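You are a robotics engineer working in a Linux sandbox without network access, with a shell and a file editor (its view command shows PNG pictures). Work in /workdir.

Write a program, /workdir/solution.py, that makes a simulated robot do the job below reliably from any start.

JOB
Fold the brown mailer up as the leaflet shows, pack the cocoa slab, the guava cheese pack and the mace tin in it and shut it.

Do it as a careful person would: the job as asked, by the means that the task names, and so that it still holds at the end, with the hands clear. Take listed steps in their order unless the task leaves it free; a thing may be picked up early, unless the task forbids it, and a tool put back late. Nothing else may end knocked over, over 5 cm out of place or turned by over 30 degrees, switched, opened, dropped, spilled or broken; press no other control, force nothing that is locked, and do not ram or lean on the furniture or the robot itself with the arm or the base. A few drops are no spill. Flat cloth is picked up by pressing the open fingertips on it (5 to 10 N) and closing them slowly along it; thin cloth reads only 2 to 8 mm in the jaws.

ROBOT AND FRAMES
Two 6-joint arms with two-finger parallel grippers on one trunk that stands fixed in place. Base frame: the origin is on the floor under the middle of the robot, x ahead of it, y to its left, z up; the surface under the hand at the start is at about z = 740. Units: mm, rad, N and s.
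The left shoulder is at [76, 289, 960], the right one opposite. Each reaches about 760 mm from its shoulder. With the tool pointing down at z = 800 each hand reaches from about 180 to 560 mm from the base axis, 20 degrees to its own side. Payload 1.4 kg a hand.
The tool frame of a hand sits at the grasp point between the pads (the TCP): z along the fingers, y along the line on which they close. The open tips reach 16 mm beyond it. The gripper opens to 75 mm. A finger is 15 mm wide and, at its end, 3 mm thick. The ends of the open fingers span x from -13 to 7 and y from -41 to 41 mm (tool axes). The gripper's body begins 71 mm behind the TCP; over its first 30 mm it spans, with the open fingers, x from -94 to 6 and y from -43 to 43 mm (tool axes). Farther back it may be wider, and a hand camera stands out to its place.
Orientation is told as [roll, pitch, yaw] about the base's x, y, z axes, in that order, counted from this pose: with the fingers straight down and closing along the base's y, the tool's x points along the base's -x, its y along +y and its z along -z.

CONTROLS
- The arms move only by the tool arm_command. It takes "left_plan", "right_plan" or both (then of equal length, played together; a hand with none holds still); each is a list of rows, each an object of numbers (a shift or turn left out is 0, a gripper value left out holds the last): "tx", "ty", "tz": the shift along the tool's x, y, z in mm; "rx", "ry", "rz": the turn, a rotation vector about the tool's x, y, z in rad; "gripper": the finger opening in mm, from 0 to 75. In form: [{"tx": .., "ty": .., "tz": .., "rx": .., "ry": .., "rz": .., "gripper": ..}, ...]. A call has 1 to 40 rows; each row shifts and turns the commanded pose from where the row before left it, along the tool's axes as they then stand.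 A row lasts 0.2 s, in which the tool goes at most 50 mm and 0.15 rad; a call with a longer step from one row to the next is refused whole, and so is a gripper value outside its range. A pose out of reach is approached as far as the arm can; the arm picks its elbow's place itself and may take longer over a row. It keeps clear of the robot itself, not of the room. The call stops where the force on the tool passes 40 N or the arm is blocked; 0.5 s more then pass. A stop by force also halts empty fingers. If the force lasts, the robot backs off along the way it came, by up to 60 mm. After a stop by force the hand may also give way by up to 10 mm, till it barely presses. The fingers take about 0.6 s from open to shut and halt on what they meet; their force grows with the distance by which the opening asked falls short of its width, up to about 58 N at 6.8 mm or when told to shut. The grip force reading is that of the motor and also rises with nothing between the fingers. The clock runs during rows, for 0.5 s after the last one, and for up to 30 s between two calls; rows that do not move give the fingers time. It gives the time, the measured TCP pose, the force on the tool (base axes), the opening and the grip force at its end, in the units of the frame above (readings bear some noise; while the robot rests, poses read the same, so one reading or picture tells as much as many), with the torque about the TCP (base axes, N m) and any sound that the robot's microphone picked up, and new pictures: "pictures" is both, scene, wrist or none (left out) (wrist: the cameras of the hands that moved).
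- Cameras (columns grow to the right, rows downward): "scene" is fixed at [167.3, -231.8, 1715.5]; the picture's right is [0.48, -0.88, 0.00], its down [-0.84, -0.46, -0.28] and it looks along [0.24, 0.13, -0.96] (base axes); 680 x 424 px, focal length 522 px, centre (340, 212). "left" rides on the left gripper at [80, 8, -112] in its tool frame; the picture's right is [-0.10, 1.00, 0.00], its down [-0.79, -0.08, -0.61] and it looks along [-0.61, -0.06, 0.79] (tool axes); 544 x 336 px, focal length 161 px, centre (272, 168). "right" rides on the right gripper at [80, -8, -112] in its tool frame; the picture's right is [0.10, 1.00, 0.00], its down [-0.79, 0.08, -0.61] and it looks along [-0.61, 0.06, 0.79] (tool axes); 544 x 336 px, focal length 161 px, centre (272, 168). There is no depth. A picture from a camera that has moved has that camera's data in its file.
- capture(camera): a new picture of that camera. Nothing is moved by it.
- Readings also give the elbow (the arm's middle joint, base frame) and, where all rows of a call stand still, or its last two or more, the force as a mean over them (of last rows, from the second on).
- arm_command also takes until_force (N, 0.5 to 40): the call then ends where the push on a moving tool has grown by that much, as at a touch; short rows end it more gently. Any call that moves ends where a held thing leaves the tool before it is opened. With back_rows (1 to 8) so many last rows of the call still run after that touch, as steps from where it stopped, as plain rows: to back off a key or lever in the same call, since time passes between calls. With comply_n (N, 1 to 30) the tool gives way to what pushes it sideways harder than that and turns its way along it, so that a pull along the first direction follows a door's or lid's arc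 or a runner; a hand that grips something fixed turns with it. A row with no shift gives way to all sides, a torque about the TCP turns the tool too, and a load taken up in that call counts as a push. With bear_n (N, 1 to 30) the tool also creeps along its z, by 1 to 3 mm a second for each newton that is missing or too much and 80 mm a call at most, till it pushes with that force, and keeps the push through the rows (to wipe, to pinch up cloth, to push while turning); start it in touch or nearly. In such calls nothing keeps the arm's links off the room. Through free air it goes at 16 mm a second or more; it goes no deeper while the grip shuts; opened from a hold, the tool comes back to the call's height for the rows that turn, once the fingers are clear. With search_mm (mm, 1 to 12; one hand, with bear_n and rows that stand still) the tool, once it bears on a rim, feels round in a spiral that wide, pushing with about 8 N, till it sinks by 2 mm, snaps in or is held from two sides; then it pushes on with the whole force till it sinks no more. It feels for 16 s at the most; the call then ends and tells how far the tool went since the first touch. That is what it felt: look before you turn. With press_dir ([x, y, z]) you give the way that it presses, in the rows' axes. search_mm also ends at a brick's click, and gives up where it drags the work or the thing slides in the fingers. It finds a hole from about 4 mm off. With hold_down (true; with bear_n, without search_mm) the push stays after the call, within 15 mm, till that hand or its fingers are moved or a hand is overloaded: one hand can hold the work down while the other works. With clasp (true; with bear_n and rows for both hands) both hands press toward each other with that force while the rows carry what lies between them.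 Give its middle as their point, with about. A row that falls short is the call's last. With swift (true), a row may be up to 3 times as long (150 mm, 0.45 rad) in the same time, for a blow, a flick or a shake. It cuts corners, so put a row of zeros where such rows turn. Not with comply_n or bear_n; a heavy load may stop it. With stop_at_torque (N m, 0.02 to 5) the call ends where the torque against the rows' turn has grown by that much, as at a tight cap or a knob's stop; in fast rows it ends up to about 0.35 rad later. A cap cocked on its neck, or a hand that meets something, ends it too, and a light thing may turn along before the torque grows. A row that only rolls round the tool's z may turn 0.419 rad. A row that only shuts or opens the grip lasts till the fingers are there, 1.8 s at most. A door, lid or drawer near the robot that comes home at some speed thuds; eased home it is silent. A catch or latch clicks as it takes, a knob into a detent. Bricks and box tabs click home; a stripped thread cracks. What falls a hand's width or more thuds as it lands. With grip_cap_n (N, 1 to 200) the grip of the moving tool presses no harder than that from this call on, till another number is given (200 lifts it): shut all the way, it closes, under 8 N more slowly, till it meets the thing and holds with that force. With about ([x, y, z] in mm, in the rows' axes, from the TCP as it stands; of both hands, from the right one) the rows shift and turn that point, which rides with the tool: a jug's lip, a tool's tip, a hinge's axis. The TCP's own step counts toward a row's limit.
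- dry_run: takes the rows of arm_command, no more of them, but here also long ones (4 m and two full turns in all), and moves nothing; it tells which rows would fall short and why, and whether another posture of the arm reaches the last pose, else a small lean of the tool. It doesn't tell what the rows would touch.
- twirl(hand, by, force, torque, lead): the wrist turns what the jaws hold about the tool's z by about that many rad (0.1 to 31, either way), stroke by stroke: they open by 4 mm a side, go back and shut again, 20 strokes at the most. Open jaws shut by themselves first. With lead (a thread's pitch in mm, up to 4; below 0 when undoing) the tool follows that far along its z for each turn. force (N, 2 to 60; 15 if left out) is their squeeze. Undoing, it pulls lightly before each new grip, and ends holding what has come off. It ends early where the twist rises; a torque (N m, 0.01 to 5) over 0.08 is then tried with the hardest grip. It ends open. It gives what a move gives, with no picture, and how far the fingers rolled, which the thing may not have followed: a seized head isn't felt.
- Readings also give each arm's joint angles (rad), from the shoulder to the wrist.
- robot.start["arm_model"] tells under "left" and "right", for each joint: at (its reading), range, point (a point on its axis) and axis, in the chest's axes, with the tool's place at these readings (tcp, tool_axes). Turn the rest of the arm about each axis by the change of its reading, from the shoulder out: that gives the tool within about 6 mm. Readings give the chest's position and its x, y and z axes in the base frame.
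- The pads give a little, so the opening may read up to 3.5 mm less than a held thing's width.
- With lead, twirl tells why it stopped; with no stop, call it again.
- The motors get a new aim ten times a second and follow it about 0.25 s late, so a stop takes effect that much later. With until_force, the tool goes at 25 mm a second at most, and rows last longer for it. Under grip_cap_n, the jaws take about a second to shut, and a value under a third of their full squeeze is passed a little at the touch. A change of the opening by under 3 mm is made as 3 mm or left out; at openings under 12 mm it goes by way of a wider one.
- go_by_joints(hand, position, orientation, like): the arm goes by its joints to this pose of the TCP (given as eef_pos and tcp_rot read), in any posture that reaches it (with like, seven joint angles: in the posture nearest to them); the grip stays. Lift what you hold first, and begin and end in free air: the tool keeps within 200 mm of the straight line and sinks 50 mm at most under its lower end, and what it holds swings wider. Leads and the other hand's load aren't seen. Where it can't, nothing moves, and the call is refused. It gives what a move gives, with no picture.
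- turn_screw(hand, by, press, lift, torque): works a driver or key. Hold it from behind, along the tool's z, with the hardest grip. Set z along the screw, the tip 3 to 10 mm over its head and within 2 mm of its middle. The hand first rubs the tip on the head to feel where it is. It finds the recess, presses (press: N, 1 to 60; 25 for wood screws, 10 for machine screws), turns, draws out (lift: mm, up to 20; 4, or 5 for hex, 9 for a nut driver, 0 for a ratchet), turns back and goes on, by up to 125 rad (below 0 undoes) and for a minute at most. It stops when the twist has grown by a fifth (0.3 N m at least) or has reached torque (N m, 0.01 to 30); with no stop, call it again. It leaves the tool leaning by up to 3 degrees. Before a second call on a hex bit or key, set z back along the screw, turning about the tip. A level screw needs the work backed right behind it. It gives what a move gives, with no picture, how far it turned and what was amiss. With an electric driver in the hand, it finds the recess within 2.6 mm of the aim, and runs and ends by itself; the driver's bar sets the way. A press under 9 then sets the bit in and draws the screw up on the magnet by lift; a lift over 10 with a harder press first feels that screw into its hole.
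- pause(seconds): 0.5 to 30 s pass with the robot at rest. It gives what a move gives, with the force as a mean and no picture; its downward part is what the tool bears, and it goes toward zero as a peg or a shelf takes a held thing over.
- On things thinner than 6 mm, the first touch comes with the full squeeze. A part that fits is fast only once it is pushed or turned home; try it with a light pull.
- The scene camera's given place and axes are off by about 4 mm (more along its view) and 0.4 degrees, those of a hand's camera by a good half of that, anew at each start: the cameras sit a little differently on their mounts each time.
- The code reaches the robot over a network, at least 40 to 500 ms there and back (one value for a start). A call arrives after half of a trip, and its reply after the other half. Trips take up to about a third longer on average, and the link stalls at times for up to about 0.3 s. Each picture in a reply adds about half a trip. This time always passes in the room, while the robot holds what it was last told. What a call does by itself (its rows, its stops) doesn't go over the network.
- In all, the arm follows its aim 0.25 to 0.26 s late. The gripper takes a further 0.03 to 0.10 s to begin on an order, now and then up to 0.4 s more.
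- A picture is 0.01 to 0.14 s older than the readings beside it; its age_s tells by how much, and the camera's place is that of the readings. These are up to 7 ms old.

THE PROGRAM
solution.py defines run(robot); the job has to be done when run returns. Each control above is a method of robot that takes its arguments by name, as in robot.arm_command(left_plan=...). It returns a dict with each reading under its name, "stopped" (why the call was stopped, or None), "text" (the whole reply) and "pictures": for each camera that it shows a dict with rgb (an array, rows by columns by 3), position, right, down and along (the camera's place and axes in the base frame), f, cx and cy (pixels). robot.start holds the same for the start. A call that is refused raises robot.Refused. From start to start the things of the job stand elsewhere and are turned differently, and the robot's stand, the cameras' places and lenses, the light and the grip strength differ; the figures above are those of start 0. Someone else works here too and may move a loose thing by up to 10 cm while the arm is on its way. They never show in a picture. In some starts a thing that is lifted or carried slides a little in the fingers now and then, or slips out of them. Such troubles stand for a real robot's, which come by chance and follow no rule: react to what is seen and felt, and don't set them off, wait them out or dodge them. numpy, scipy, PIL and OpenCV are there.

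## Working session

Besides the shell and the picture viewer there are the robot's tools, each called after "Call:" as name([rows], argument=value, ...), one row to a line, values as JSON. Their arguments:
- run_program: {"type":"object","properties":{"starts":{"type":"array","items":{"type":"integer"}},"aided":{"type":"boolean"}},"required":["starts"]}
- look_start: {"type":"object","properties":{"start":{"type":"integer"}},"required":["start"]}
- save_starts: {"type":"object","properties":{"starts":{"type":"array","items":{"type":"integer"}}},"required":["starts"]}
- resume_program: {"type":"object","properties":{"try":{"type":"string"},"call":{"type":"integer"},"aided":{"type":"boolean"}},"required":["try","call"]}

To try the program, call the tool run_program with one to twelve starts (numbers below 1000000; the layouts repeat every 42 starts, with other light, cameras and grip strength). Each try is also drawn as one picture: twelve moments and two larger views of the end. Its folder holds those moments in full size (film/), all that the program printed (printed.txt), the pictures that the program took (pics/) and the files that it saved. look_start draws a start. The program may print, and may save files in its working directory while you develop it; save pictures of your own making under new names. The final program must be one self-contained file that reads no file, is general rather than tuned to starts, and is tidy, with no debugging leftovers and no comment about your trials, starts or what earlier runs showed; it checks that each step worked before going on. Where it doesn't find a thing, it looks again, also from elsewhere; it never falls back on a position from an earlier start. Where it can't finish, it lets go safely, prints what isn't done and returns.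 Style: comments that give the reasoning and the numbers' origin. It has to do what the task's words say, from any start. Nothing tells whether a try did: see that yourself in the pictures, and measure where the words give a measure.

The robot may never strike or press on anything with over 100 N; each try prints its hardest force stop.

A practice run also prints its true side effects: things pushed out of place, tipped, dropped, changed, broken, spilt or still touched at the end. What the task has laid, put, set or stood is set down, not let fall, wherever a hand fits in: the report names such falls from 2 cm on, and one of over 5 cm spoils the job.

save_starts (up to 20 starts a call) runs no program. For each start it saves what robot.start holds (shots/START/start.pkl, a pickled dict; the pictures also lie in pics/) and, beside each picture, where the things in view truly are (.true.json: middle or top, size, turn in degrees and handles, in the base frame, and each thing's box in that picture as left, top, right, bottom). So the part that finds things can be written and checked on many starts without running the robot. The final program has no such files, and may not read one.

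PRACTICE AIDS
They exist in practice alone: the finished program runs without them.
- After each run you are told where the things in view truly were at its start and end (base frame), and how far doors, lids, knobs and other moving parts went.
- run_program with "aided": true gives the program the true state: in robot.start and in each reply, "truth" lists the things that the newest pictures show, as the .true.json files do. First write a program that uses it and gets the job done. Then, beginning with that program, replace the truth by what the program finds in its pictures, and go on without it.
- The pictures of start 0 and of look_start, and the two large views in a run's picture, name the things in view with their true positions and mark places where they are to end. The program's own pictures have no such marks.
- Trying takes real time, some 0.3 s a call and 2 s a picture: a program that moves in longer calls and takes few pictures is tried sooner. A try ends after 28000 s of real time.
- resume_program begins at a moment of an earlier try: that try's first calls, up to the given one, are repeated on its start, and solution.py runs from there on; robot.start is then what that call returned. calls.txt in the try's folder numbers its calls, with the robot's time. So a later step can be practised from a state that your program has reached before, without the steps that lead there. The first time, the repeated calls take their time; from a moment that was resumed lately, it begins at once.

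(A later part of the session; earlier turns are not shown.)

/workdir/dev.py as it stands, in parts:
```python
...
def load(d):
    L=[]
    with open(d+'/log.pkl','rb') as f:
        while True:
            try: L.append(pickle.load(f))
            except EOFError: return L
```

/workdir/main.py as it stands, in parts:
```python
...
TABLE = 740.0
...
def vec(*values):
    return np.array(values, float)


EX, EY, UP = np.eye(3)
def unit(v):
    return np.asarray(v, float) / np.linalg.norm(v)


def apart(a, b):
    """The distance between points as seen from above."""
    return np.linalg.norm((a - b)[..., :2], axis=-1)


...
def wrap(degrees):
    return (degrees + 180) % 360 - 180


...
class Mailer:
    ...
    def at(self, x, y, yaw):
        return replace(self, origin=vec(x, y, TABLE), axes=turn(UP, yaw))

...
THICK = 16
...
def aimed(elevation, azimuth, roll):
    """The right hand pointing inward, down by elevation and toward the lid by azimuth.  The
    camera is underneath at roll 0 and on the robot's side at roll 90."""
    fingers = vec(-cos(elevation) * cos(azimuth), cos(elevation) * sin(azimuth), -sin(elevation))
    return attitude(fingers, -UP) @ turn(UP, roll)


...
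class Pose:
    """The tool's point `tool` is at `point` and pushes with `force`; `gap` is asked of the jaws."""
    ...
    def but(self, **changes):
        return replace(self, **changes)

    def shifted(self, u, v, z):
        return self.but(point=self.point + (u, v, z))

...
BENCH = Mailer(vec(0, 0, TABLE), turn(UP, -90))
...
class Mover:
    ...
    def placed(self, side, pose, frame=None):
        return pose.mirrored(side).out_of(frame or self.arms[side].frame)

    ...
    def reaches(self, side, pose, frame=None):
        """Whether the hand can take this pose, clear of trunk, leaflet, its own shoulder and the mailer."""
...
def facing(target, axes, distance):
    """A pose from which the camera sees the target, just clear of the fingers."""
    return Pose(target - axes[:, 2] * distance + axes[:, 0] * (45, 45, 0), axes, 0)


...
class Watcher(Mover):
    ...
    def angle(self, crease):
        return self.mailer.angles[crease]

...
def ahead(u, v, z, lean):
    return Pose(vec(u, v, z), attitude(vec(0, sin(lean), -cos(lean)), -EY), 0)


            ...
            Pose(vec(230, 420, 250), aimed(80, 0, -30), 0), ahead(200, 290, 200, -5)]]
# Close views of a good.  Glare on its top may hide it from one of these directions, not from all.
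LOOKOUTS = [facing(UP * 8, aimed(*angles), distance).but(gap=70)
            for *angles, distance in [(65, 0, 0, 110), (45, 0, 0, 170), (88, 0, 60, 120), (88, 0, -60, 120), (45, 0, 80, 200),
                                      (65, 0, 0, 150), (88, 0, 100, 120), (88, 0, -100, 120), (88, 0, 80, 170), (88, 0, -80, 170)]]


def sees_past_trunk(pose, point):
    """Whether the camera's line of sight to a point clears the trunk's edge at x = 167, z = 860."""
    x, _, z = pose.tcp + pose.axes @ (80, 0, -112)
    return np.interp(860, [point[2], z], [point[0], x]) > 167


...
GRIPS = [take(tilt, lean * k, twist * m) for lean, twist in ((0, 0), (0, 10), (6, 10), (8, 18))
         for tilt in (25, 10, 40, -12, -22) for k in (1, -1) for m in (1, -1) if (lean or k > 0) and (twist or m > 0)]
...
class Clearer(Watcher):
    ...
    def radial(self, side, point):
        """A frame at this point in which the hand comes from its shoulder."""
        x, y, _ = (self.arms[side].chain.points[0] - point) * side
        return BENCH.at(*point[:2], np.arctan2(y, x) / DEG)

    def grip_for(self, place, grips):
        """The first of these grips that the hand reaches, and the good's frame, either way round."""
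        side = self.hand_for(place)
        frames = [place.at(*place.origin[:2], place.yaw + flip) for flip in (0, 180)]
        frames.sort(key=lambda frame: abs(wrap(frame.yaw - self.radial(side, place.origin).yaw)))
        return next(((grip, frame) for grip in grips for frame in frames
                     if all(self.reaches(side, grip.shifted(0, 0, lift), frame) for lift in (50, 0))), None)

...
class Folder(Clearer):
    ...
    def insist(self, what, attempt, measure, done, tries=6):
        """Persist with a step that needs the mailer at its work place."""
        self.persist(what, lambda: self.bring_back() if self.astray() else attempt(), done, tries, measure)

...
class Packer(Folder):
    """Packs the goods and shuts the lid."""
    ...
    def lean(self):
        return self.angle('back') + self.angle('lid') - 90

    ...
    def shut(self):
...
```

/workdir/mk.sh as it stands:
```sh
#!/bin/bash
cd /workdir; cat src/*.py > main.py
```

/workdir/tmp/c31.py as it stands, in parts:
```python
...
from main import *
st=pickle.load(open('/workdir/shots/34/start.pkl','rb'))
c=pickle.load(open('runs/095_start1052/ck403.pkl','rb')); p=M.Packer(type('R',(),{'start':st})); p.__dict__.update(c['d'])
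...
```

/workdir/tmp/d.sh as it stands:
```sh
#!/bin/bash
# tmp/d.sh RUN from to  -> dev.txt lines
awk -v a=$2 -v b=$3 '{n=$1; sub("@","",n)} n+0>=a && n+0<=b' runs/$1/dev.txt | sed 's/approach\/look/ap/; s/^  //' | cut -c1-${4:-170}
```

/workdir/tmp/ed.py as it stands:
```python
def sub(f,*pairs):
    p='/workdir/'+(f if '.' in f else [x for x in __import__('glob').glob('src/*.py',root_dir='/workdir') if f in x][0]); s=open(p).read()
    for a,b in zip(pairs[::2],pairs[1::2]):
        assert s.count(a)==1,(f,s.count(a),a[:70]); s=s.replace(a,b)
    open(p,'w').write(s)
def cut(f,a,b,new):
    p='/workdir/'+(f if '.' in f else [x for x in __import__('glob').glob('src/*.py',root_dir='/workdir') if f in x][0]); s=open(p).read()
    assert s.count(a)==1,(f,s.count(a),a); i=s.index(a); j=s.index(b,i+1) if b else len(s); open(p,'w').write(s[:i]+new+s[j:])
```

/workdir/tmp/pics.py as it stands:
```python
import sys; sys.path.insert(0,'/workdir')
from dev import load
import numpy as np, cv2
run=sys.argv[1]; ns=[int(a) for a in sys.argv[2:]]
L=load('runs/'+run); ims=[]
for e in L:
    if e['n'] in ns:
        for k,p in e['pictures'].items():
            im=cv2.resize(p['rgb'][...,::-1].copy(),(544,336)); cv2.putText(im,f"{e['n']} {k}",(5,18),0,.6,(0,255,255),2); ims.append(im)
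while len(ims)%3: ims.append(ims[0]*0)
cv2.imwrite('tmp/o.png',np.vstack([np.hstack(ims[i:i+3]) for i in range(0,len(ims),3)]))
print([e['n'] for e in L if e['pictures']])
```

```bash
cd /workdir; tmp/d.sh 096_start1052 413 460 120 | sed 's/cocoa=.*r\[/r[/'; python3 tmp/pics.py 096_start1052 453 454 455; grep -n "def tuck" -A32 src/90_close.py
```

```text
413 1042s  F=90 B=90 flap=40 fe+=89 be+=90 o+=90 t+=90 i+=89 w+=97 fe-=89 be-=90 o-=90 t-=90 i-=90 w-=97 at=(404,1,741,-
@413 1042s STEP shutting the lid
@413 1042s try 1: the lid would not stay shut
415 see l tuck/ap ok 1 0.90/73 [-4  3  1] 
418 see r tuck/ap ok 1 0.94/95 [-2  4  1] 
421 1058s attempt/tuck/follow lid=4 flap=48 r[ 14  13 193]g70.2
422 1059s attempt/tuck/follow lid=10 flap=53 r[ 17   2 182]g69.9
423 1061s attempt/tuck/follow lid=12 flap=64 r[ 15  -6 173]g70.2
424 1062s attempt/tuck/follow lid=14 flap=79 r[ 17 -10 160]g70.2
425 1063s attempt/tuck/follow flap=93 r[ 17  -9 151]g70.2
426 1064s attempt/tuck/follow lid=12 flap=99 r[ 16  -5 151]g58.2
427 1066s attempt/tuck/follow lid=14 flap=106 r[ 15  -6 146]g48.3
428 1067s attempt/tuck/follow flap=111 r[ 15  -7 142]g45.3
429 1068s attempt/tuck/follow lid=17 flap=115 r[ 14 -12 133]g45.3
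430 1070s attempt/tuck/follow lid=19 r[ 15 -16 128]g45.3
431 1071s attempt/tuck/follow lid=24 r[ 15 -20 124]g42.8
432 1072s attempt/tuck/follow lid=28 r[ 14 -24 119]g43.0
433 1074s attempt/tuck/follow lid=38 r[ 15 -30 108]g43.0
434 1075s attempt/tuck/follow lid=46 r[ 14 -34  99]g43.0
435 1076s attempt/tuck/follow lid=55 r[ 15 -38  89]g42.8
436 1078s attempt/tuck/follow lid=62 flap=110 at=(407,1,741,-85,0) cocoa=(412,2,751,95,0) guava=(406,2,767,-84,0) mace =
437 1078s attempt/tuck/follow lid=64 flap=108 r[18  3 93]g45.1
438 1080s attempt/tuck/follow lid=68 flap=105 r[17  2 89]g45.1
439 1081s attempt/tuck/follow lid=71 flap=103 r[17  2 86]g44.9
440 1082s attempt/tuck/follow lid=73 r[15  8 83]g51.8
443 1086s attempt/tuck/follow lid=80 flap=98 at=(398,0,741,-87,0) cocoa=(403,1,751,93,0) guava=(397,1,767,-86,0) mace =(
444 1088s attempt/tuck/follow lid=90 flap=90 at=(389,-1,741,-89,0) cocoa=(395,0,751,90,0) guava=(389,0,767,-89,0) mace =
445 1089s attempt/tuck/follow lid=92 flap=88 r[ 16 -12  64]g74.8
450 see r insist/measure_lid/look ok 1 0.94/69 [-5  5  0] lid:88/92 flap:95/88
[413, 415, 418, 450, 453, 454, 455]
135:    def tuck(self, side):
136-        """Curl the flap to 116 degrees and bring the lid down with it until the flap's edge is
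137-        behind the front wall; then the rear finger takes over and presses the lid home."""
138-        self.approach(-side, BACKSTOP.shifted(100, 12, 30))
139-        self.move(-side, [BACKSTOP.shifted(0, 12, 0), BACKSTOP, BACKSTOP], 80)
140-        lid, flap = max(self.lean(), 0), self.angle('flap')
141-        self.approach(side, cup(lid, flap - 8, 70, 0).shifted(90, -10, 25))
142-        self.move(side, [cup(lid, flap - 8, 70, 0).shifted(0, -8, 12)], 120)
143-        # The jaws stay wide until the rear finger has passed down behind the lid.
144-        stages = [(0, 38, 70, 0), (3, 50, 70, 1), (6, 62, 70, 2), (8, 75, 70, 2.5), (9, 90, 70, 3), (9, 100, 70, 3),
145-                  (9, 101, 58, 3), (10, 103, 48, 3), (13, 110, 45, 3), (17, 116, 44, 3)]
146-        poses = [cup(max(lid, l), f, gap, down) for l, f, gap, down in stages if f > flap - 5]
147-        poses += [cup(l, 116) for l in (22, 28, 34, 40, 45, 50) if l > lid]
148-        poses += [on_lid(*stage) for stage in [(53, 44, 20, 45, 3), (58, 46, 18, 45, 3), (63, 47, 16, 45, 3),
149-                                               (67, 48, 14, 45, 3), (71, 48, 12, 52, 3), (74, 46, 10, 62, 3),
150-                                               (78, 45, 8, 75, 4), (83, 44, 5, 75, 5), (88, 43, 2, 75, 7), (90, 43, 2, 75, 12)]]
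151-        self.follow(side, poses)
152-        self.wait(10)
153-        here = self.where(side)
154-        self.move(side, [here, here.shifted(30, 0, 90)], 80, other=[BACKSTOP.shifted(0, 12, 0), BACKSTOP.shifted(100, 12, 30)])
155-        self.wait(3)
156-
157-    def shut(self):
158-        def attempt():
159-            ready = self.angle('flap') > 25
160-            return self.tuck(1) if ready else self.bend_flap(1)
161-
162-        # A flap that had missed the box would stand off the front wall.
163-        self.insist('the lid would not stay shut', attempt, partial(self.measure_lid, 1),
164-                    lambda: self.lean() > 84 and self.angle('flap') > 76, 10)
165-
166-    def hands_clear(self):
167-        for side in HAND:
```

View /workdir/tmp/o.png

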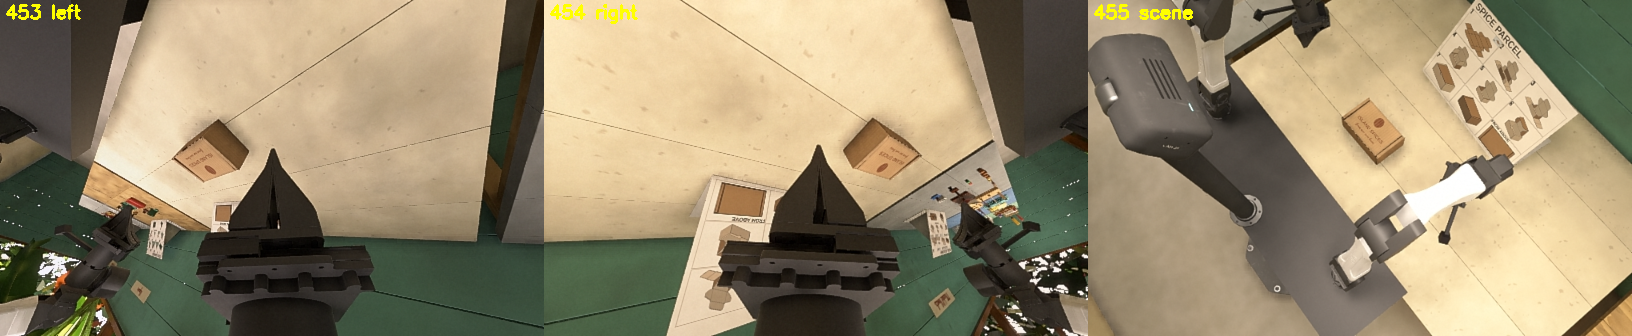

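Call:
resume_program(try="095_start1052", call=448, aided=true)

```text
start 1052: the program ran to its end; ended at 1176 s after 35 calls; force stops 0; side effects: none; picture: runs/097_start1052/film.png
truly, at the start (base frame, mm): brown mailer middle [340.0, -126.0, 741.0], turned -102.0 degrees; cocoa slab middle [306.0, 180.0, 748.0], turned -119.0 degrees; brown mailer inside top [344.0, -126.0, 743.0], turned -102.0 degrees; guava cheese pack middle [521.0, 42.0, 748.0], turned -76.0 degrees; mace tin middle [362.0, -436.0, 748.0], turned -143.0 degrees; brown mailer left front ear middle [281.0, -8.0, 741.0], turned to -0.0 degrees (shut 90.0, open 0.0); brown mailer right inner wall middle [302.0, -308.0, 741.0], turned to -0.0 degrees (shut 90.0, open 0.0); brown mailer right wall top middle [309.0, -274.0, 741.0], turned to -0.0 degrees (shut 90.0, open 0.0); brown mailer right outer wall middle [317.0, -239.0, 741.0], turned to -0.0 degrees (shut 90.0, open 0.0); brown mailer right back ear middle [400.0, -243.0, 741.0], turned to 0.0 degrees (shut 90.0, open 0.0); brown mailer left wall top middle [372.0, 23.0, 741.0], turned to -0.0 degrees (shut 90.0, open 0.0); brown mailer left outer wall middle [364.0, -12.0, 741.0], turned to -0.0 degrees (shut 90.0, open 0.0); brown mailer left inner wall middle [379.0, 57.0, 741.0], turned to -0.0 degrees (shut 90.0, open 0.0); brown mailer front wall middle [259.0, -109.0, 741.0], turned to 0.0 degrees (shut 90.0, open 0.0); brown mailer right lid wing middle [483.0, -254.0, 741.0], turned to 0.0 degrees (shut 90.0, open 0.0); brown mailer right front ear middle [239.0, -209.0, 741.0], turned to -0.0 degrees (shut 90.0, open 0.0)
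truly, at the end (base frame, mm): brown mailer right wall top middle [386.0, -88.0, 807.0], turned to 89.9 degrees (shut 90.0, open 0.0); brown mailer left wall top middle [390.0, 72.0, 807.0], turned to 89.6 degrees (shut 90.0, open 0.0); brown mailer right outer wall middle [386.0, -91.0, 774.0], turned to 89.6 degrees (shut 90.0, open 0.0); brown mailer left outer wall middle [390.0, 76.0, 774.0], turned to 89.6 degrees (shut 90.0, open 0.0); brown mailer right inner wall middle [386.0, -84.0, 775.0], turned to 89.5 degrees (shut 90.0, open 0.0); brown mailer right lid wing middle [388.0, -77.0, 781.0], turned to 97.1 degrees (shut 90.0, open 0.0); brown mailer left inner wall middle [390.0, 68.0, 775.0], turned to 89.8 degrees (shut 90.0, open 0.0); brown mailer lid middle [388.0, -8.0, 804.0], turned to 91.5 degrees (shut 90.0, open 0.0); brown mailer front wall middle [336.0, -7.0, 774.0], turned to 89.3 degrees (shut 90.0, open 0.0); leaflet middle [733.0, -137.0, 873.0], turned -95.0 degrees
truly, parts that move: brown mailer left front ear turns from 90 (shut) to 0 (open) degrees: -0 at the start, -0 to -0 on the way, -0 at the end; brown mailer right inner wall turns from 90 (shut) to 0 (open) degrees: -0 at the start, -0 to 89.5 on the way, 89.5 at the end; brown mailer right wall top turns from 90 (shut) to 0 (open) degrees: -0 at the start, -0 to 90.1 on the way, 89.9 at the end; brown mailer right outer wall turns from 90 (shut) to 0 (open) degrees: -0 at the start, -0 to 89.6 on the way, 89.6 at the end; brown mailer right back ear turns from 90 (shut) to 0 (open) degrees: 0 at the start, 0 to 0 on the way, 0 at the end; brown mailer left wall top turns from 90 (shut) to 0 (open) degrees: -0 at the start, -0 to 89.8 on the way, 89.6 at the end; brown mailer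 left outer wall turns from 90 (shut) to 0 (open) degrees: -0 at the start, -0 to 89.6 on the way, 89.6 at the end; brown mailer left inner wall turns from 90 (shut) to 0 (open) degrees: -0 at the start, -0 to 89.8 on the way, 89.8 at the end
13@448[1] DONE n=483 1174s real 83s
```

```bash
cd /workdir && tmp/d.sh 097_start1052 449 482 190 | sed 's/cocoa=.*r\[/r[/'; echo; tmp/d.sh 095_start204 0 120 200
```

```text
450 see l tuck/ap ok 1 0.82/53 [-5  3  0] 
451 1115s insist/attempt/tuck guava=(399,3,767,-89,0) l[26 52 23]g0.0
452 1119s ap/travel at=(402,1,741,-90,0) r[104 -81 145]g69.7
453 see r tuck/ap ok 1 0.95/65 [-3  5  0] 
456 1124s attempt/tuck/follow lid=55 flap=63 r[ 16 -70 103]g69.9
457 1125s attempt/tuck/follow flap=72 r[ 17 -67  95]g69.9
458 1126s attempt/tuck/follow flap=84 r[ 17 -60  88]g69.9
459 1127s attempt/tuck/follow flap=94 r[ 18 -52  86]g69.9
460 1129s attempt/tuck/follow flap=100 r[ 18 -47  86]g58.2
461 1130s attempt/tuck/follow flap=108 r[ 16 -41  89]g48.3
462 1132s attempt/tuck/follow flap=110 r[ 16 -40  88]g44.6
463 1134s attempt/tuck/follow lid=58 r[ 16 -40  87]g44.4
464 1135s attempt/tuck/follow lid=63 flap=108 r[19  2 96]g44.4
465 1136s attempt/tuck/follow B=89 flap=106 mace =(402,5,783,-89,0) r[19  4 95]g44.4
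466 1137s attempt/tuck/follow lid=66 at=(404,2,742,-90,0) r[18  3 92]g44.4
467 1138s attempt/tuck/follow lid=69 flap=104 r[18  3 89]g44.2
468 1140s attempt/tuck/follow lid=72 guava=(401,4,767,-89,0) r[11  9 84]g52.2
470 1142s attempt/tuck/follow flap=102 at=(398,-1,741,-90,0) r[ 7  6 81]g75.0
471 1144s attempt/tuck/follow B=91 lid=80 flap=99 at=(393,-3,741,-91,0) r[10 -1 75]g75.0
472 1145s attempt/tuck/follow lid=87 flap=93 at=(388,-7,741,-91,0) r[15 -8 69]g75.0
473 1146s attempt/tuck/follow F=89 lid=92 flap=88 r[16 -9 64]g75.0
478 see r insist/measure_lid/look ok 1 0.98/77 [-5  4  0] lid:96/92 flap:98/88

0 0s  at=(269,-56,741,-138,0) cocoa=(241,285,748,-178,0) guava=(378,276,748,177,0) mace =(264,-390,748,46,0)
@0 0s STEP finding the things
@50 90s STEP clearing the table
@50 90s try 1: the mace tin stays in the way
59 110s set_aside/pick mace =(262,-389,770,46,1) r[224 243  26]g43.8
60 113s set_aside mace =(358,-360,772,-13,0) r[134 289  28]g43.8
61 114s set_aside/put mace =(360,-360,749,-13,0) r[132 290   6]g43.8
@62 117s try 1: the cocoa slab stays in the way
65 124s set_aside/pick/travel cocoa=(182,313,748,-179,0) l[ 208 -275   54]g70.2
@69 136s try 2: the cocoa slab stays in the way
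73 142s sight/travel/settle  CLIP left  row 1: would meet the robot's body; short by 3.0 mm and 0.052 rad) l[ 172 -284  129]g70.2
97 181s set_aside/sight/travel  STOP row 16 (left hand): the arm was blocked (arm near the robot's body); th l[ 189 -288  139]g69.6
97 MISHAP stopped in row 16 (left hand): the arm was blocked (arm near
@99 186s try 3: the cocoa slab stays in the way
100 187s set_aside/sight/travel  CLIP left  row 2: would meet the robot's body; short by 10.0 mm and 0.017 rad) l[ 173 -294  171]g69.6
101 188s sight/travel/settle  CLIP left  row 1: would meet the robot's body; short by 11.0 mm and 0.035 rad) l[ 171 -294  167]g69.6
^^^^^^^^^^^^^^^^^^^^^^^^^^^^^^^^^^^^^^^^^^^^
               and self.grip_for(self.goods[name], [PACKING_GRIP]), 6)
               ^^^^^^^^^^^^^^^^^^^^^^^^^^^^^^^^^^^^^^^^^^^^^^^^^^^^^^^
File "/workdir/dev.py", line 48, in persist
  try: super().persist(what,go,done,*a)
       ~~~~~~~~~~~~~~~^^^^^^^^^^^^^^^^^
File "/workdir/main.py", line 1176, in persist
  attempt()
  ~~~~~~~^^
File "/workdir/dev.py", line 46, in go
  try: attempt()
       ~~~~~~~^^
File "/workdir/main.py", line 1399, in set_aside
  place = self.sight(name)
File "/workdir/main.py", line 1321, in sight
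  raise Failed(f'the {name} is not to be seen')
main.Failed: the cocoa slab is not to be seen

FINAL {'F': 0, 'B': 0, 'lid': 0, 'flap': 0, 'fe+': 0, 'be+': 0, 'o+': 0, 't+': 0, 'i+': 0, 'w+': 0, 'fe-': 0, 'be-': 0, 'o-': 0, 't-': 0, 'i-': 0, 'w-': 0, 'at': (269, -56, 741, -138, 0), 'cocoa': (18
```

```bash
cd /workdir/tmp && cat > e8.py <<'E'
from ed import *
cut('90',"    def shut(self):","    def hands_clear",'''    def shut(self):
        measure = partial(self.measure_lid, 1)
        self.insist('the flap would not bend', partial(self.bend_flap, 1), measure, lambda: self.angle('flap') > 25)
        # A flap that had missed the box would stand off the front wall.
        self.insist('the lid would not stay shut', partial(self.tuck, 1), measure,
                    lambda: self.lean() > 84 and self.angle('flap') > 76)

''')
E
python3 e8.py; cd ..; ./mk.sh; python3 tmp/pics.py 095_start204 64 66 68 71 74 76 78 104 105 | tail -1; tail -3 runs/095_start204/printed.txt
```

```text
[0, 3, 4, 7, 8, 11, 12, 15, 16, 19, 20, 23, 25, 27, 29, 31, 33, 35, 38, 40, 42, 44, 46, 48, 50, 52, 54, 56, 64, 66, 71, 74, 78, 79, 82, 83, 86, 87, 91, 92, 95, 96, 102, 106, 107, 110, 111, 114, 115, 118, 119, 122, 123, 126, 127, 130, 131, 134, 135, 138, 139, 140, 141, 142]
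   73 sight/travel/settle CLIP left  row 1: would meet the robot's body; short by 3.0 mm and 0.052 rad)
   97 set_aside/sight/travel STOP row 16 (left hand): the arm was blocked (arm near the robot's body); th
0@0[] 1@50[1, 3] FAIL Failed the cocoa slab is not to be seen n=142 249s real 205s
```

```bash
cd /workdir; python3 tmp/pics.py 095_start204 64 66 71 74 79 83 102 107 142 >/dev/null
```

```text
(no output)
```

View /workdir/tmp/o.png

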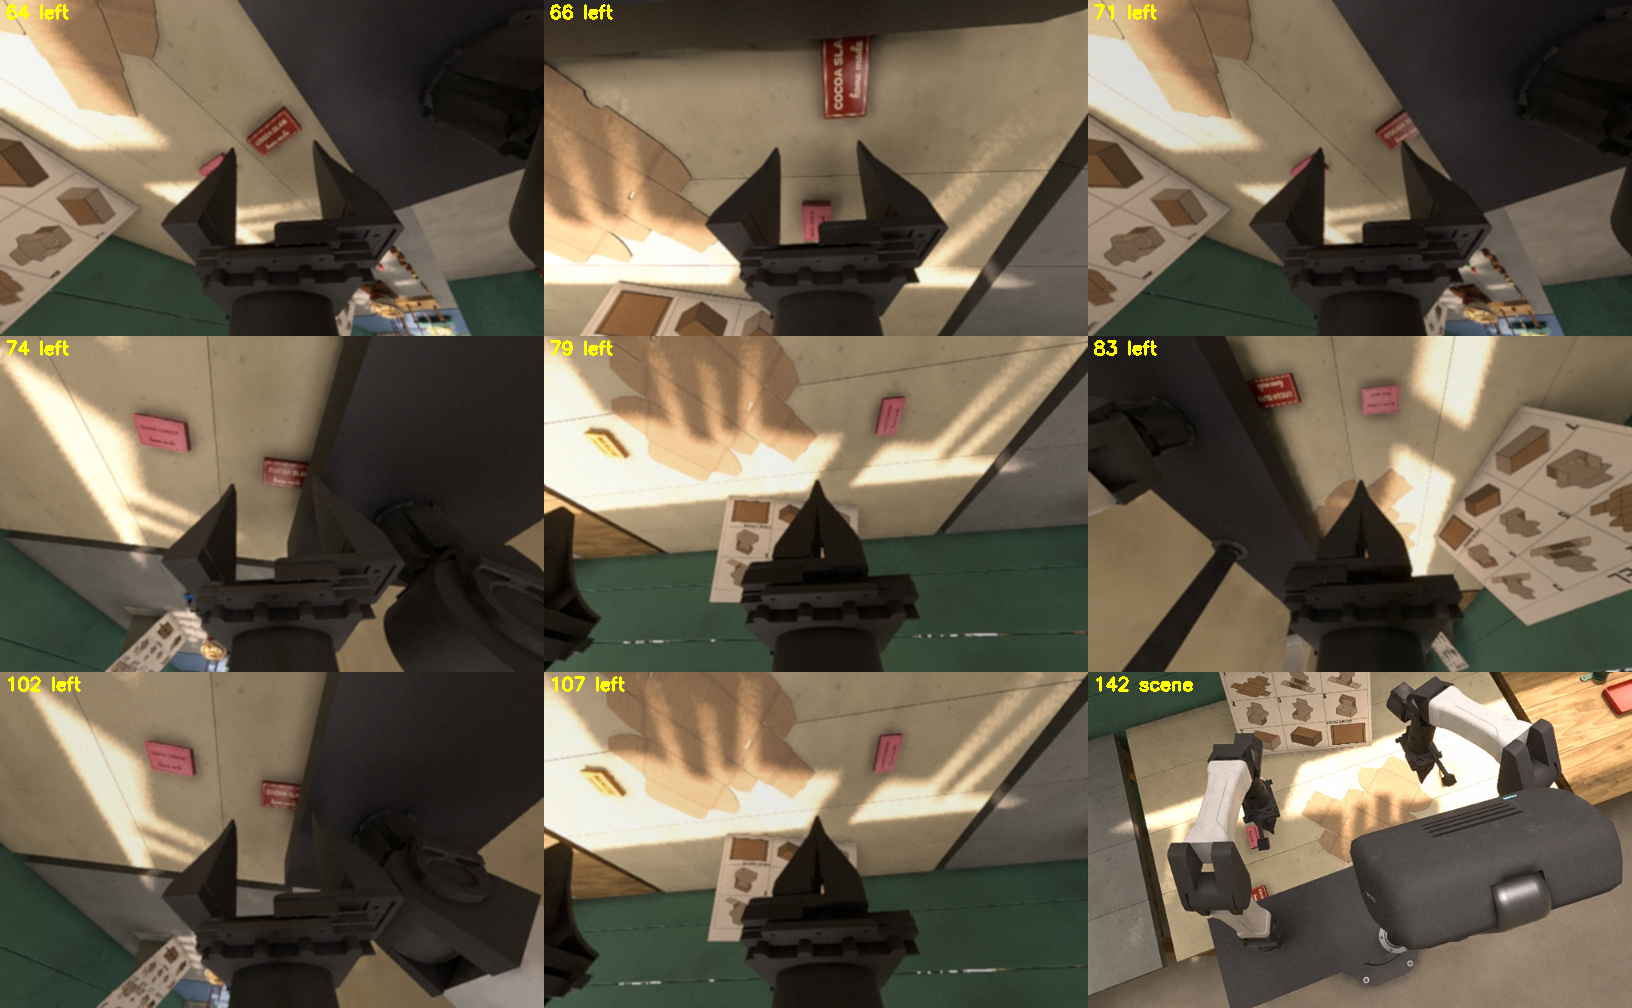

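```bash
cd /workdir && cat > tmp/c32.py <<'E'
import sys,pickle,glob; sys.path.insert(0,'/workdir')
import numpy as np, dev, main as M
from main import *
st=pickle.load(open('/workdir/shots/34/start.pkl','rb'))
c=pickle.load(open('runs/095_start204/ck69.pkl','rb')); p=M.Packer(type('R',(),{'start':st})); p.__dict__.update(c['d'])
NEW=[facing(vec(-100,0,8),aimed(88,0,r),110).but(gap=70) for r in (80,-80)]
for x in 160,180,200,220:
  for y in 0,100,200,260,313,380,450:
    side=-1; o=vec(x,y,TABLE); fr=p.radial(side,o)
    lo=''.join('x' if sees_past_trunk(p.placed(side,q,fr),o-48*EX) and p.reaches(side,q,fr) else '.' for q in LOOKOUTS+NEW)
    g=''.join('g' if p.grip_for(BENCH.at(x,y,yaw),GRIPS) else '.' for yaw in (0,45,90,135))
    way=unit(vec(420,-330*side,TABLE)-o); s,e=(replace(BENCH,origin=o+way*d) for d in (12,82))
    d=''.join('d' if all(p.reaches(side,Pose(UP*THICK,ax,0).shifted(0,0,l),f) for l in (0,40) for f in (s,e)) else '.' for ax in [aimed(*a) for a in ((45,90,90),(60,-90,90),(60,-90,-90))]+[ahead(0,0,0,l).axes for l in (-20,-35)])
    print(x,y,lo,g,d)
E
python3 tmp/c32.py
```

```text
160 0 ...x...x.x.x g... ...dd
160 100 .......x.x.x g... ...dd
160 200 .......x...x gg.g ..ddd
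160 260 ...........x gg.. .dd.d
160 313 ..........x. .... .dd.d
160 380 ......x...x. gg.g .dddd
160 450 ......x...x. gg.g .dddd
180 0 ...x...x.x.x gg.g .d.dd
180 100 ...x...x.x.x gg.g .d.dd
180 200 .......x.x.x gg.g .dddd
180 260 .......x..xx gg.g .dddd
180 313 ..........xx gg.g .dd.d
180 380 ......x.x.x. gg.g .dddd
180 450 ..x...x.x.x. gg.g .dddd
200 0 ...x...x.x.x gg.g .d.dd
200 100 ...x...x.x.x gggg .d.dd
200 200 ...x...x.xxx gggg .dddd
200 260 .......x.xxx gggg .dddd
200 313 ......xx..xx gggg .dddd
200 380 ..x...x.x.xx gggg .dddd
200 450 ..x...x.x.x. gggg .dddd
220 0 ...x...x.x.x gggg .d.dd
220 100 ...x...x.xxx gggg .d.dd
220 200 ...x..xx.xxx gggg .dddd
220 260 ...x..xx.xxx gggg .dddd
220 313 ......xxxxxx gggg .dddd
220 380 ..x...xxx.xx gggg .dddd
220 450 ..x...x.x.xx gggg .dddd
```

```bash
cd /workdir/tmp && cat > e9.py <<'E'
from ed import *
cut('70',"# Close views of a good.","def sees_past_trunk",'''# Close views of a good.  Glare on its top may hide it from one of these directions, not from all.
# Those that aim beyond it see under the trunk's edge.
LOOKOUTS = [facing(vec(-beyond, 0, 8), aimed(elevation, 0, roll), distance).but(gap=70) for elevation, roll, distance, beyond in
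            [(65, 0, 110, 0), (45, 0, 170, 0), (88, 60, 120, 0), (88, -60, 120, 0), (45, 80, 200, 0), (65, 0, 150, 0),
             (88, 80, 110, 100), (88, -80, 110, 100), (88, 100, 140, 40), (88, -100, 140, 40)]]


''')
E
python3 e9.py; cd ..; ./mk.sh; sed -i 's/LOOKOUTS+NEW/LOOKOUTS/; s/for x in 160,180,200,220/for x in 160,200,240,400,560/; s/for y in 0,100,200,260,313,380,450/for y in 0,200,313,450,540/' tmp/c32.py; python3 tmp/c32.py
```

```text
160 0 ...x...x.x g... ...dd
160 200 .......x.x gg.g ..ddd
160 313 ......x... .... .dd.d
160 450 ......x.x. gg.g .dddd
160 540 ..x...x.x. gg.g ..ddd
200 0 ...x...x.x gg.g .d.dd
200 200 ...x..xx.x gggg .dddd
200 313 ......xxxx gggg .dddd
200 450 ..x...x.x. gggg .dddd
200 540 ..x...x.x. gggg ..ddd
240 0 ...x..xxxx gggg .d.dd
240 200 ...x..xxxx gggg .dddd
240 313 ..xx..xxxx gggg .dddd
240 450 ..x...xxxx gggg .dddd
240 540 ..x...xxxx gggg ..ddd
400 0 xxxxxx..xx gggg .....
400 200 x.xxxxxxxx gggg dddd.
400 313 x.xxxxxxxx gggg d....
400 450 x.xxxxxxxx gggg dd.d.
400 540 xxxxxxxxxx gggg d..d.
560 0 xx..xx.... .... .....
560 200 xx..xx.... gggg d....
560 313 xxxxxx.... gggg d....
560 450 xxxxxx.... gggg d....
560 540 xx..xx.... gggg d....
```

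```bash
cd /workdir && for s in 1024 1056; do awk '/STEP laying/,/STEP the front/' runs/095_start$s/dev.txt | cut -c1-150 | sed 's/^  //' | head -75; echo; done
```

```text
@70 145s STEP laying the blank out
@70 145s try 1: the blank could not be dragged into place
75 158s drag at=(412,51,742,146,0) r[-142  108    3]g0.0 l[ 10 -75   2]g0.0
76 159s drag at=(424,48,742,146,0) r[-158  101    3]g0.0 l[ 29 -81   2]g0.0
@79 162s try 2: the blank could not be dragged into place
84 173s drag at=(429,51,742,165,0) r[-104  106    3]g0.0 l[-63 -31   3]g0.0
85 175s drag at=(430,53,742,169,0) r[-117   89    3]g0.0 l[-72 -23   3]g0.0
@88 178s try 3: the blank could not be dragged into place
93 191s drag at=(433,55,742,-176,0) r[-46 147   3]g0.0 l[-50 -45   3]g0.0
94 192s drag at=(435,57,742,-172,0) r[-67 137   3]g0.0 l[-62 -41   3]g0.0
@97 196s try 4: the blank could not be dragged into place
102 208s drag at=(430,53,741,-156,0) r[  6 157   3]g0.0 l[-37 -55   3]g0.0
103 210s drag at=(431,54,742,-153,0) r[-13 156   3]g0.0 l[-48 -54   3]g0.0
@106 213s try 5: the blank could not be dragged into place
111 226s drag at=(418,44,742,-134,0) r[ 50 136   2]g0.0 l[-14 -66   3]g0.0
112 227s drag at=(420,43,742,-131,0) r[ 38 140   2]g0.0 l[-24 -69   3]g0.0
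113 228s drag at=(422,44,742,-129,0) r[ 33 140   2]g0.0 l[-24 -69   3]g0.0
@115 231s try 6: the blank could not be dragged into place
120 243s drag at=(409,28,742,-108,0) r[ 92 116   3]g0.0 l[ 30 -64   4]g0.0
121 244s drag at=(411,28,742,-104,0) r[ 79 125   3]g0.0 l[ 19 -72   3]g0.0
@124 248s try 7: the blank could not be dragged into place
129 259s drag at=(401,16,742,-92,0) r[119  59   3]g0.0 l[ 80 -23   3]g0.0
130 261s drag at=(403,13,742,-88,0) r[117  71   3]g0.0 l[ 75 -35   3]g0.0
@133 264s try 8: the blank could not be dragged into place
138 274s drag at=(397,14,742,-84,0) r[106  23   2]g0.0 l[121  24   3]g0.0
139 276s drag at=(396,18,741,-81,0) r[97 30  2]g0.0 l[127   8   3]g0.0
@142 279s try 9: the blank could not be dragged into place
147 288s drag at=(394,19,741,-79,0) r[108  14   2]g0.0 l[113  49   3]g0.0
@151 292s try 10: the blank could not be dragged into place
156 301s drag at=(392,18,741,-78,0) r[107  11   2]g0.0 l[108  60   3]g0.0
@160 306s try 11: the blank could not be dragged into place
165 314s drag at=(390,18,741,-76,0) r[107  10   2]g0.0 l[109  66   3]g0.0
@169 318s try 12: the blank could not be dragged into place
175 328s drag at=(388,18,741,-75,0) r[105  10   2]g0.0 l[112  60   3]g0.0
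@178 331s try 13: the blank could not be dragged into place
@217 411s STEP the front wall

@70 137s STEP laying the blank out
@70 137s try 1: the blank could not be dragged into place
75 150s drag at=(420,-16,742,120,0) r[-61 -81   4]g0.0 l[ -93 -249    3]g0.0
76 152s drag at=(429,-7,741,121,0) r[ -62 -108    4]g0.0 l[ -94 -258    3]g0.0
@79 155s try 2: the blank could not be dragged into place
84 165s drag at=(440,37,741,151,0) r[-89  37   4]g0.0 l[-123  -16    3]g0.0
85 166s drag at=(440,43,742,156,0) r[-88  18   4]g0.0 l[-129  -10    3]g0.0
@88 170s try 3: the blank could not be dragged into place
93 182s drag at=(437,52,742,175,0) r[-60 130   4]g0.0 l[-75 -37   3]g0.0
94 183s drag at=(435,57,742,179,0) r[-71 118   4]g0.0 l[-89 -28   3]g0.0
@97 186s try 4: the blank could not be dragged into place
102 198s drag at=(429,57,742,-163,0) r[ -6 155   4]g0.0 l[-55 -51   3]g0.0
103 199s drag at=(430,60,742,-158,0) r[-23 149   4]g0.0 l[-67 -48   3]g0.0
@106 203s try 5: the blank could not be dragged into place
111 215s drag at=(415,49,742,-138,0) r[ 50 139   3]g0.0 l[-25 -63   3]g0.0
112 216s drag at=(417,50,742,-132,0) r[ 34 141   4]g0.0 l[-42 -66   3]g0.0
@115 219s try 6: the blank could not be dragged into place
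120 232s drag at=(402,31,742,-108,0) r[ 91 117   4]g0.0 l[ 20 -68   3]g0.0
121 233s drag at=(402,30,742,-106,0) r[ 85 122   4]g0.0 l[ 12 -72   3]g0.0
@124 236s try 7: the blank could not be dragged into place
129 248s drag at=(389,13,742,-89,0) r[116  65   4]g0.0 l[ 80 -26   3]g0.0
130 249s drag at=(389,10,742,-86,0) r[114  74   4]g0.0 l[ 73 -38   3]g0.0
131 250s drag at=(391,9,741,-85,0) r[112  78   4]g0.0 l[ 73 -39   3]g0.0
@133 252s try 8: the blank could not be dragged into place
138 262s drag at=(384,12,742,-80,0) r[100  22   3]g0.0 l[125  36   3]g0.0
139 263s drag at=(381,16,742,-77,0) r[93 25  3]g0.0 l[129  24   3]g0.0
@142 266s try 9: the blank could not be dragged into place
148 275s drag at=(378,17,741,-75,0) r[103  13   3]g0.0 l[113  58   3]g0.0
@151 278s try 10: the blank could not be dragged into place
158 288s drag at=(376,17,741,-73,0) r[103  11   3]g0.0 l[111  65   3]g0.0
@190 354s STEP the front wall
```

```bash
cd /workdir && cat > tmp/dr.py <<'E'
import sys,re,glob,pickle; sys.path.insert(0,'/workdir')
import numpy as np, main as M, dev
for f in sorted(glob.glob('runs/0[89]*/dev.txt')):
    if int(f[5:8])<85: continue
    ns=[l.split()[0][1:] for l in open(f) if l[0]=='@' and ('dragged into' in l or 'STEP the front' in l)]
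    out=[]
    for n in ns:
        c=pickle.load(open(f[:-7]+f'ck{n}.pkl','rb'))['d']; m,w=c['mailer'],c['work']
        out.append(f"{M.wrap(w.yaw-m.yaw):.0f}/{M.apart(w.origin,m.origin):.0f}")
    if out: print(f[5:-8],*out)
E
python3 tmp/dr.py
```

```text
085_start131 -122/31 -120/74 -91/82 -69/84 -47/76 -23/64 -9/21 -4/7
085_start18 -0/114 -1/28 -1/8
085_start19 -146/246 -149/76 -151/74 -120/65 -97/58 -77/50 -58/43 -42/51 -13/27 -5/8 -3/6
085_start20 85/128 85/60 57/35 22/3 5/6 3/3
085_start21 14/68 15/5 5/7 3/4
085_start24 94/94
085_start25 -72/66 -72/60 -48/73 -22/66 -9/26 -3/10 -2/6
085_start26 -93/130 -73/102 -55/87 -33/71 -19/52 -5/13 -3/8
085_start27 -70/314 -63/101 -38/68 -17/48 -4/11 -2/6
085_start31 -129/38 -128/77 -90/91 -65/95 -38/80 -15/49 -3/8
085_start32 20/148 5/63 3/15 1/5
087_start143 140/96 103/99 76/108 51/100 25/88 5/55 2/10
088_start24 94/94 78/54 47/25 8/18
090_start172 99/78 99/44 65/38 33/17 13/17 8/10 5/6 3/5
090_start173 -122/31 -120/75 -89/83 -66/81 -42/72 -19/55 -4/9 -3/6
090_start176 -3/93 -1/19 1/3
090_start185 140/96 106/106 82/117 63/117 41/102 22/79 23/43 6/11 4/6
090_start190 -111/122 -87/114 -67/104 -43/84 -17/53 -3/11 -2/6
090_start192 94/94 84/66 54/31 23/3 6/3 3/3
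090_start202 12/54 3/15 1/4
090_start203 -115/216 -116/113 -87/96 -64/84 -38/67 -19/51 -5/13 -2/7
090_start204 67/131
090_start206 109/114 93/82 74/57 48/30 14/21 8/12 6/9 4/7 4/6
090_start208 -9/75 -9/17 -3/5
090_start209 -18/60 -5/13 -2/3
095_start1008 25/158 24/23 6/6 3/4
095_start1013 -122/31 -120/77 -89/83 -64/80 -47/89 -13/61 -2/10 -1/5
095_start1022 28/268 30/46 10/31 5/9 2/8
095_start1024 145/58 144/55 121/63 102/69 82/63 59/49 33/32 17/20 10/14 8/10 6/8 5/6 4/5 4/5
095_start1029 14/69 14/13 7/9 5/6 4/6 4/6
095_start1043 -115/215 -116/118 -91/97 -73/93 -54/85 -37/86 -17/54 -5/16 -3/8
095_start1052 32/144 31/33 6/23 3/3
095_start1056 156/163 168/64 133/74 110/76 87/72 61/57 35/32 14/20 6/7 4/5 3/3
095_start202 12/54 3/13 1/6
095_start203 -115/216 -116/111 -86/91 -61/80 -35/63 -16/45 -3/9
```

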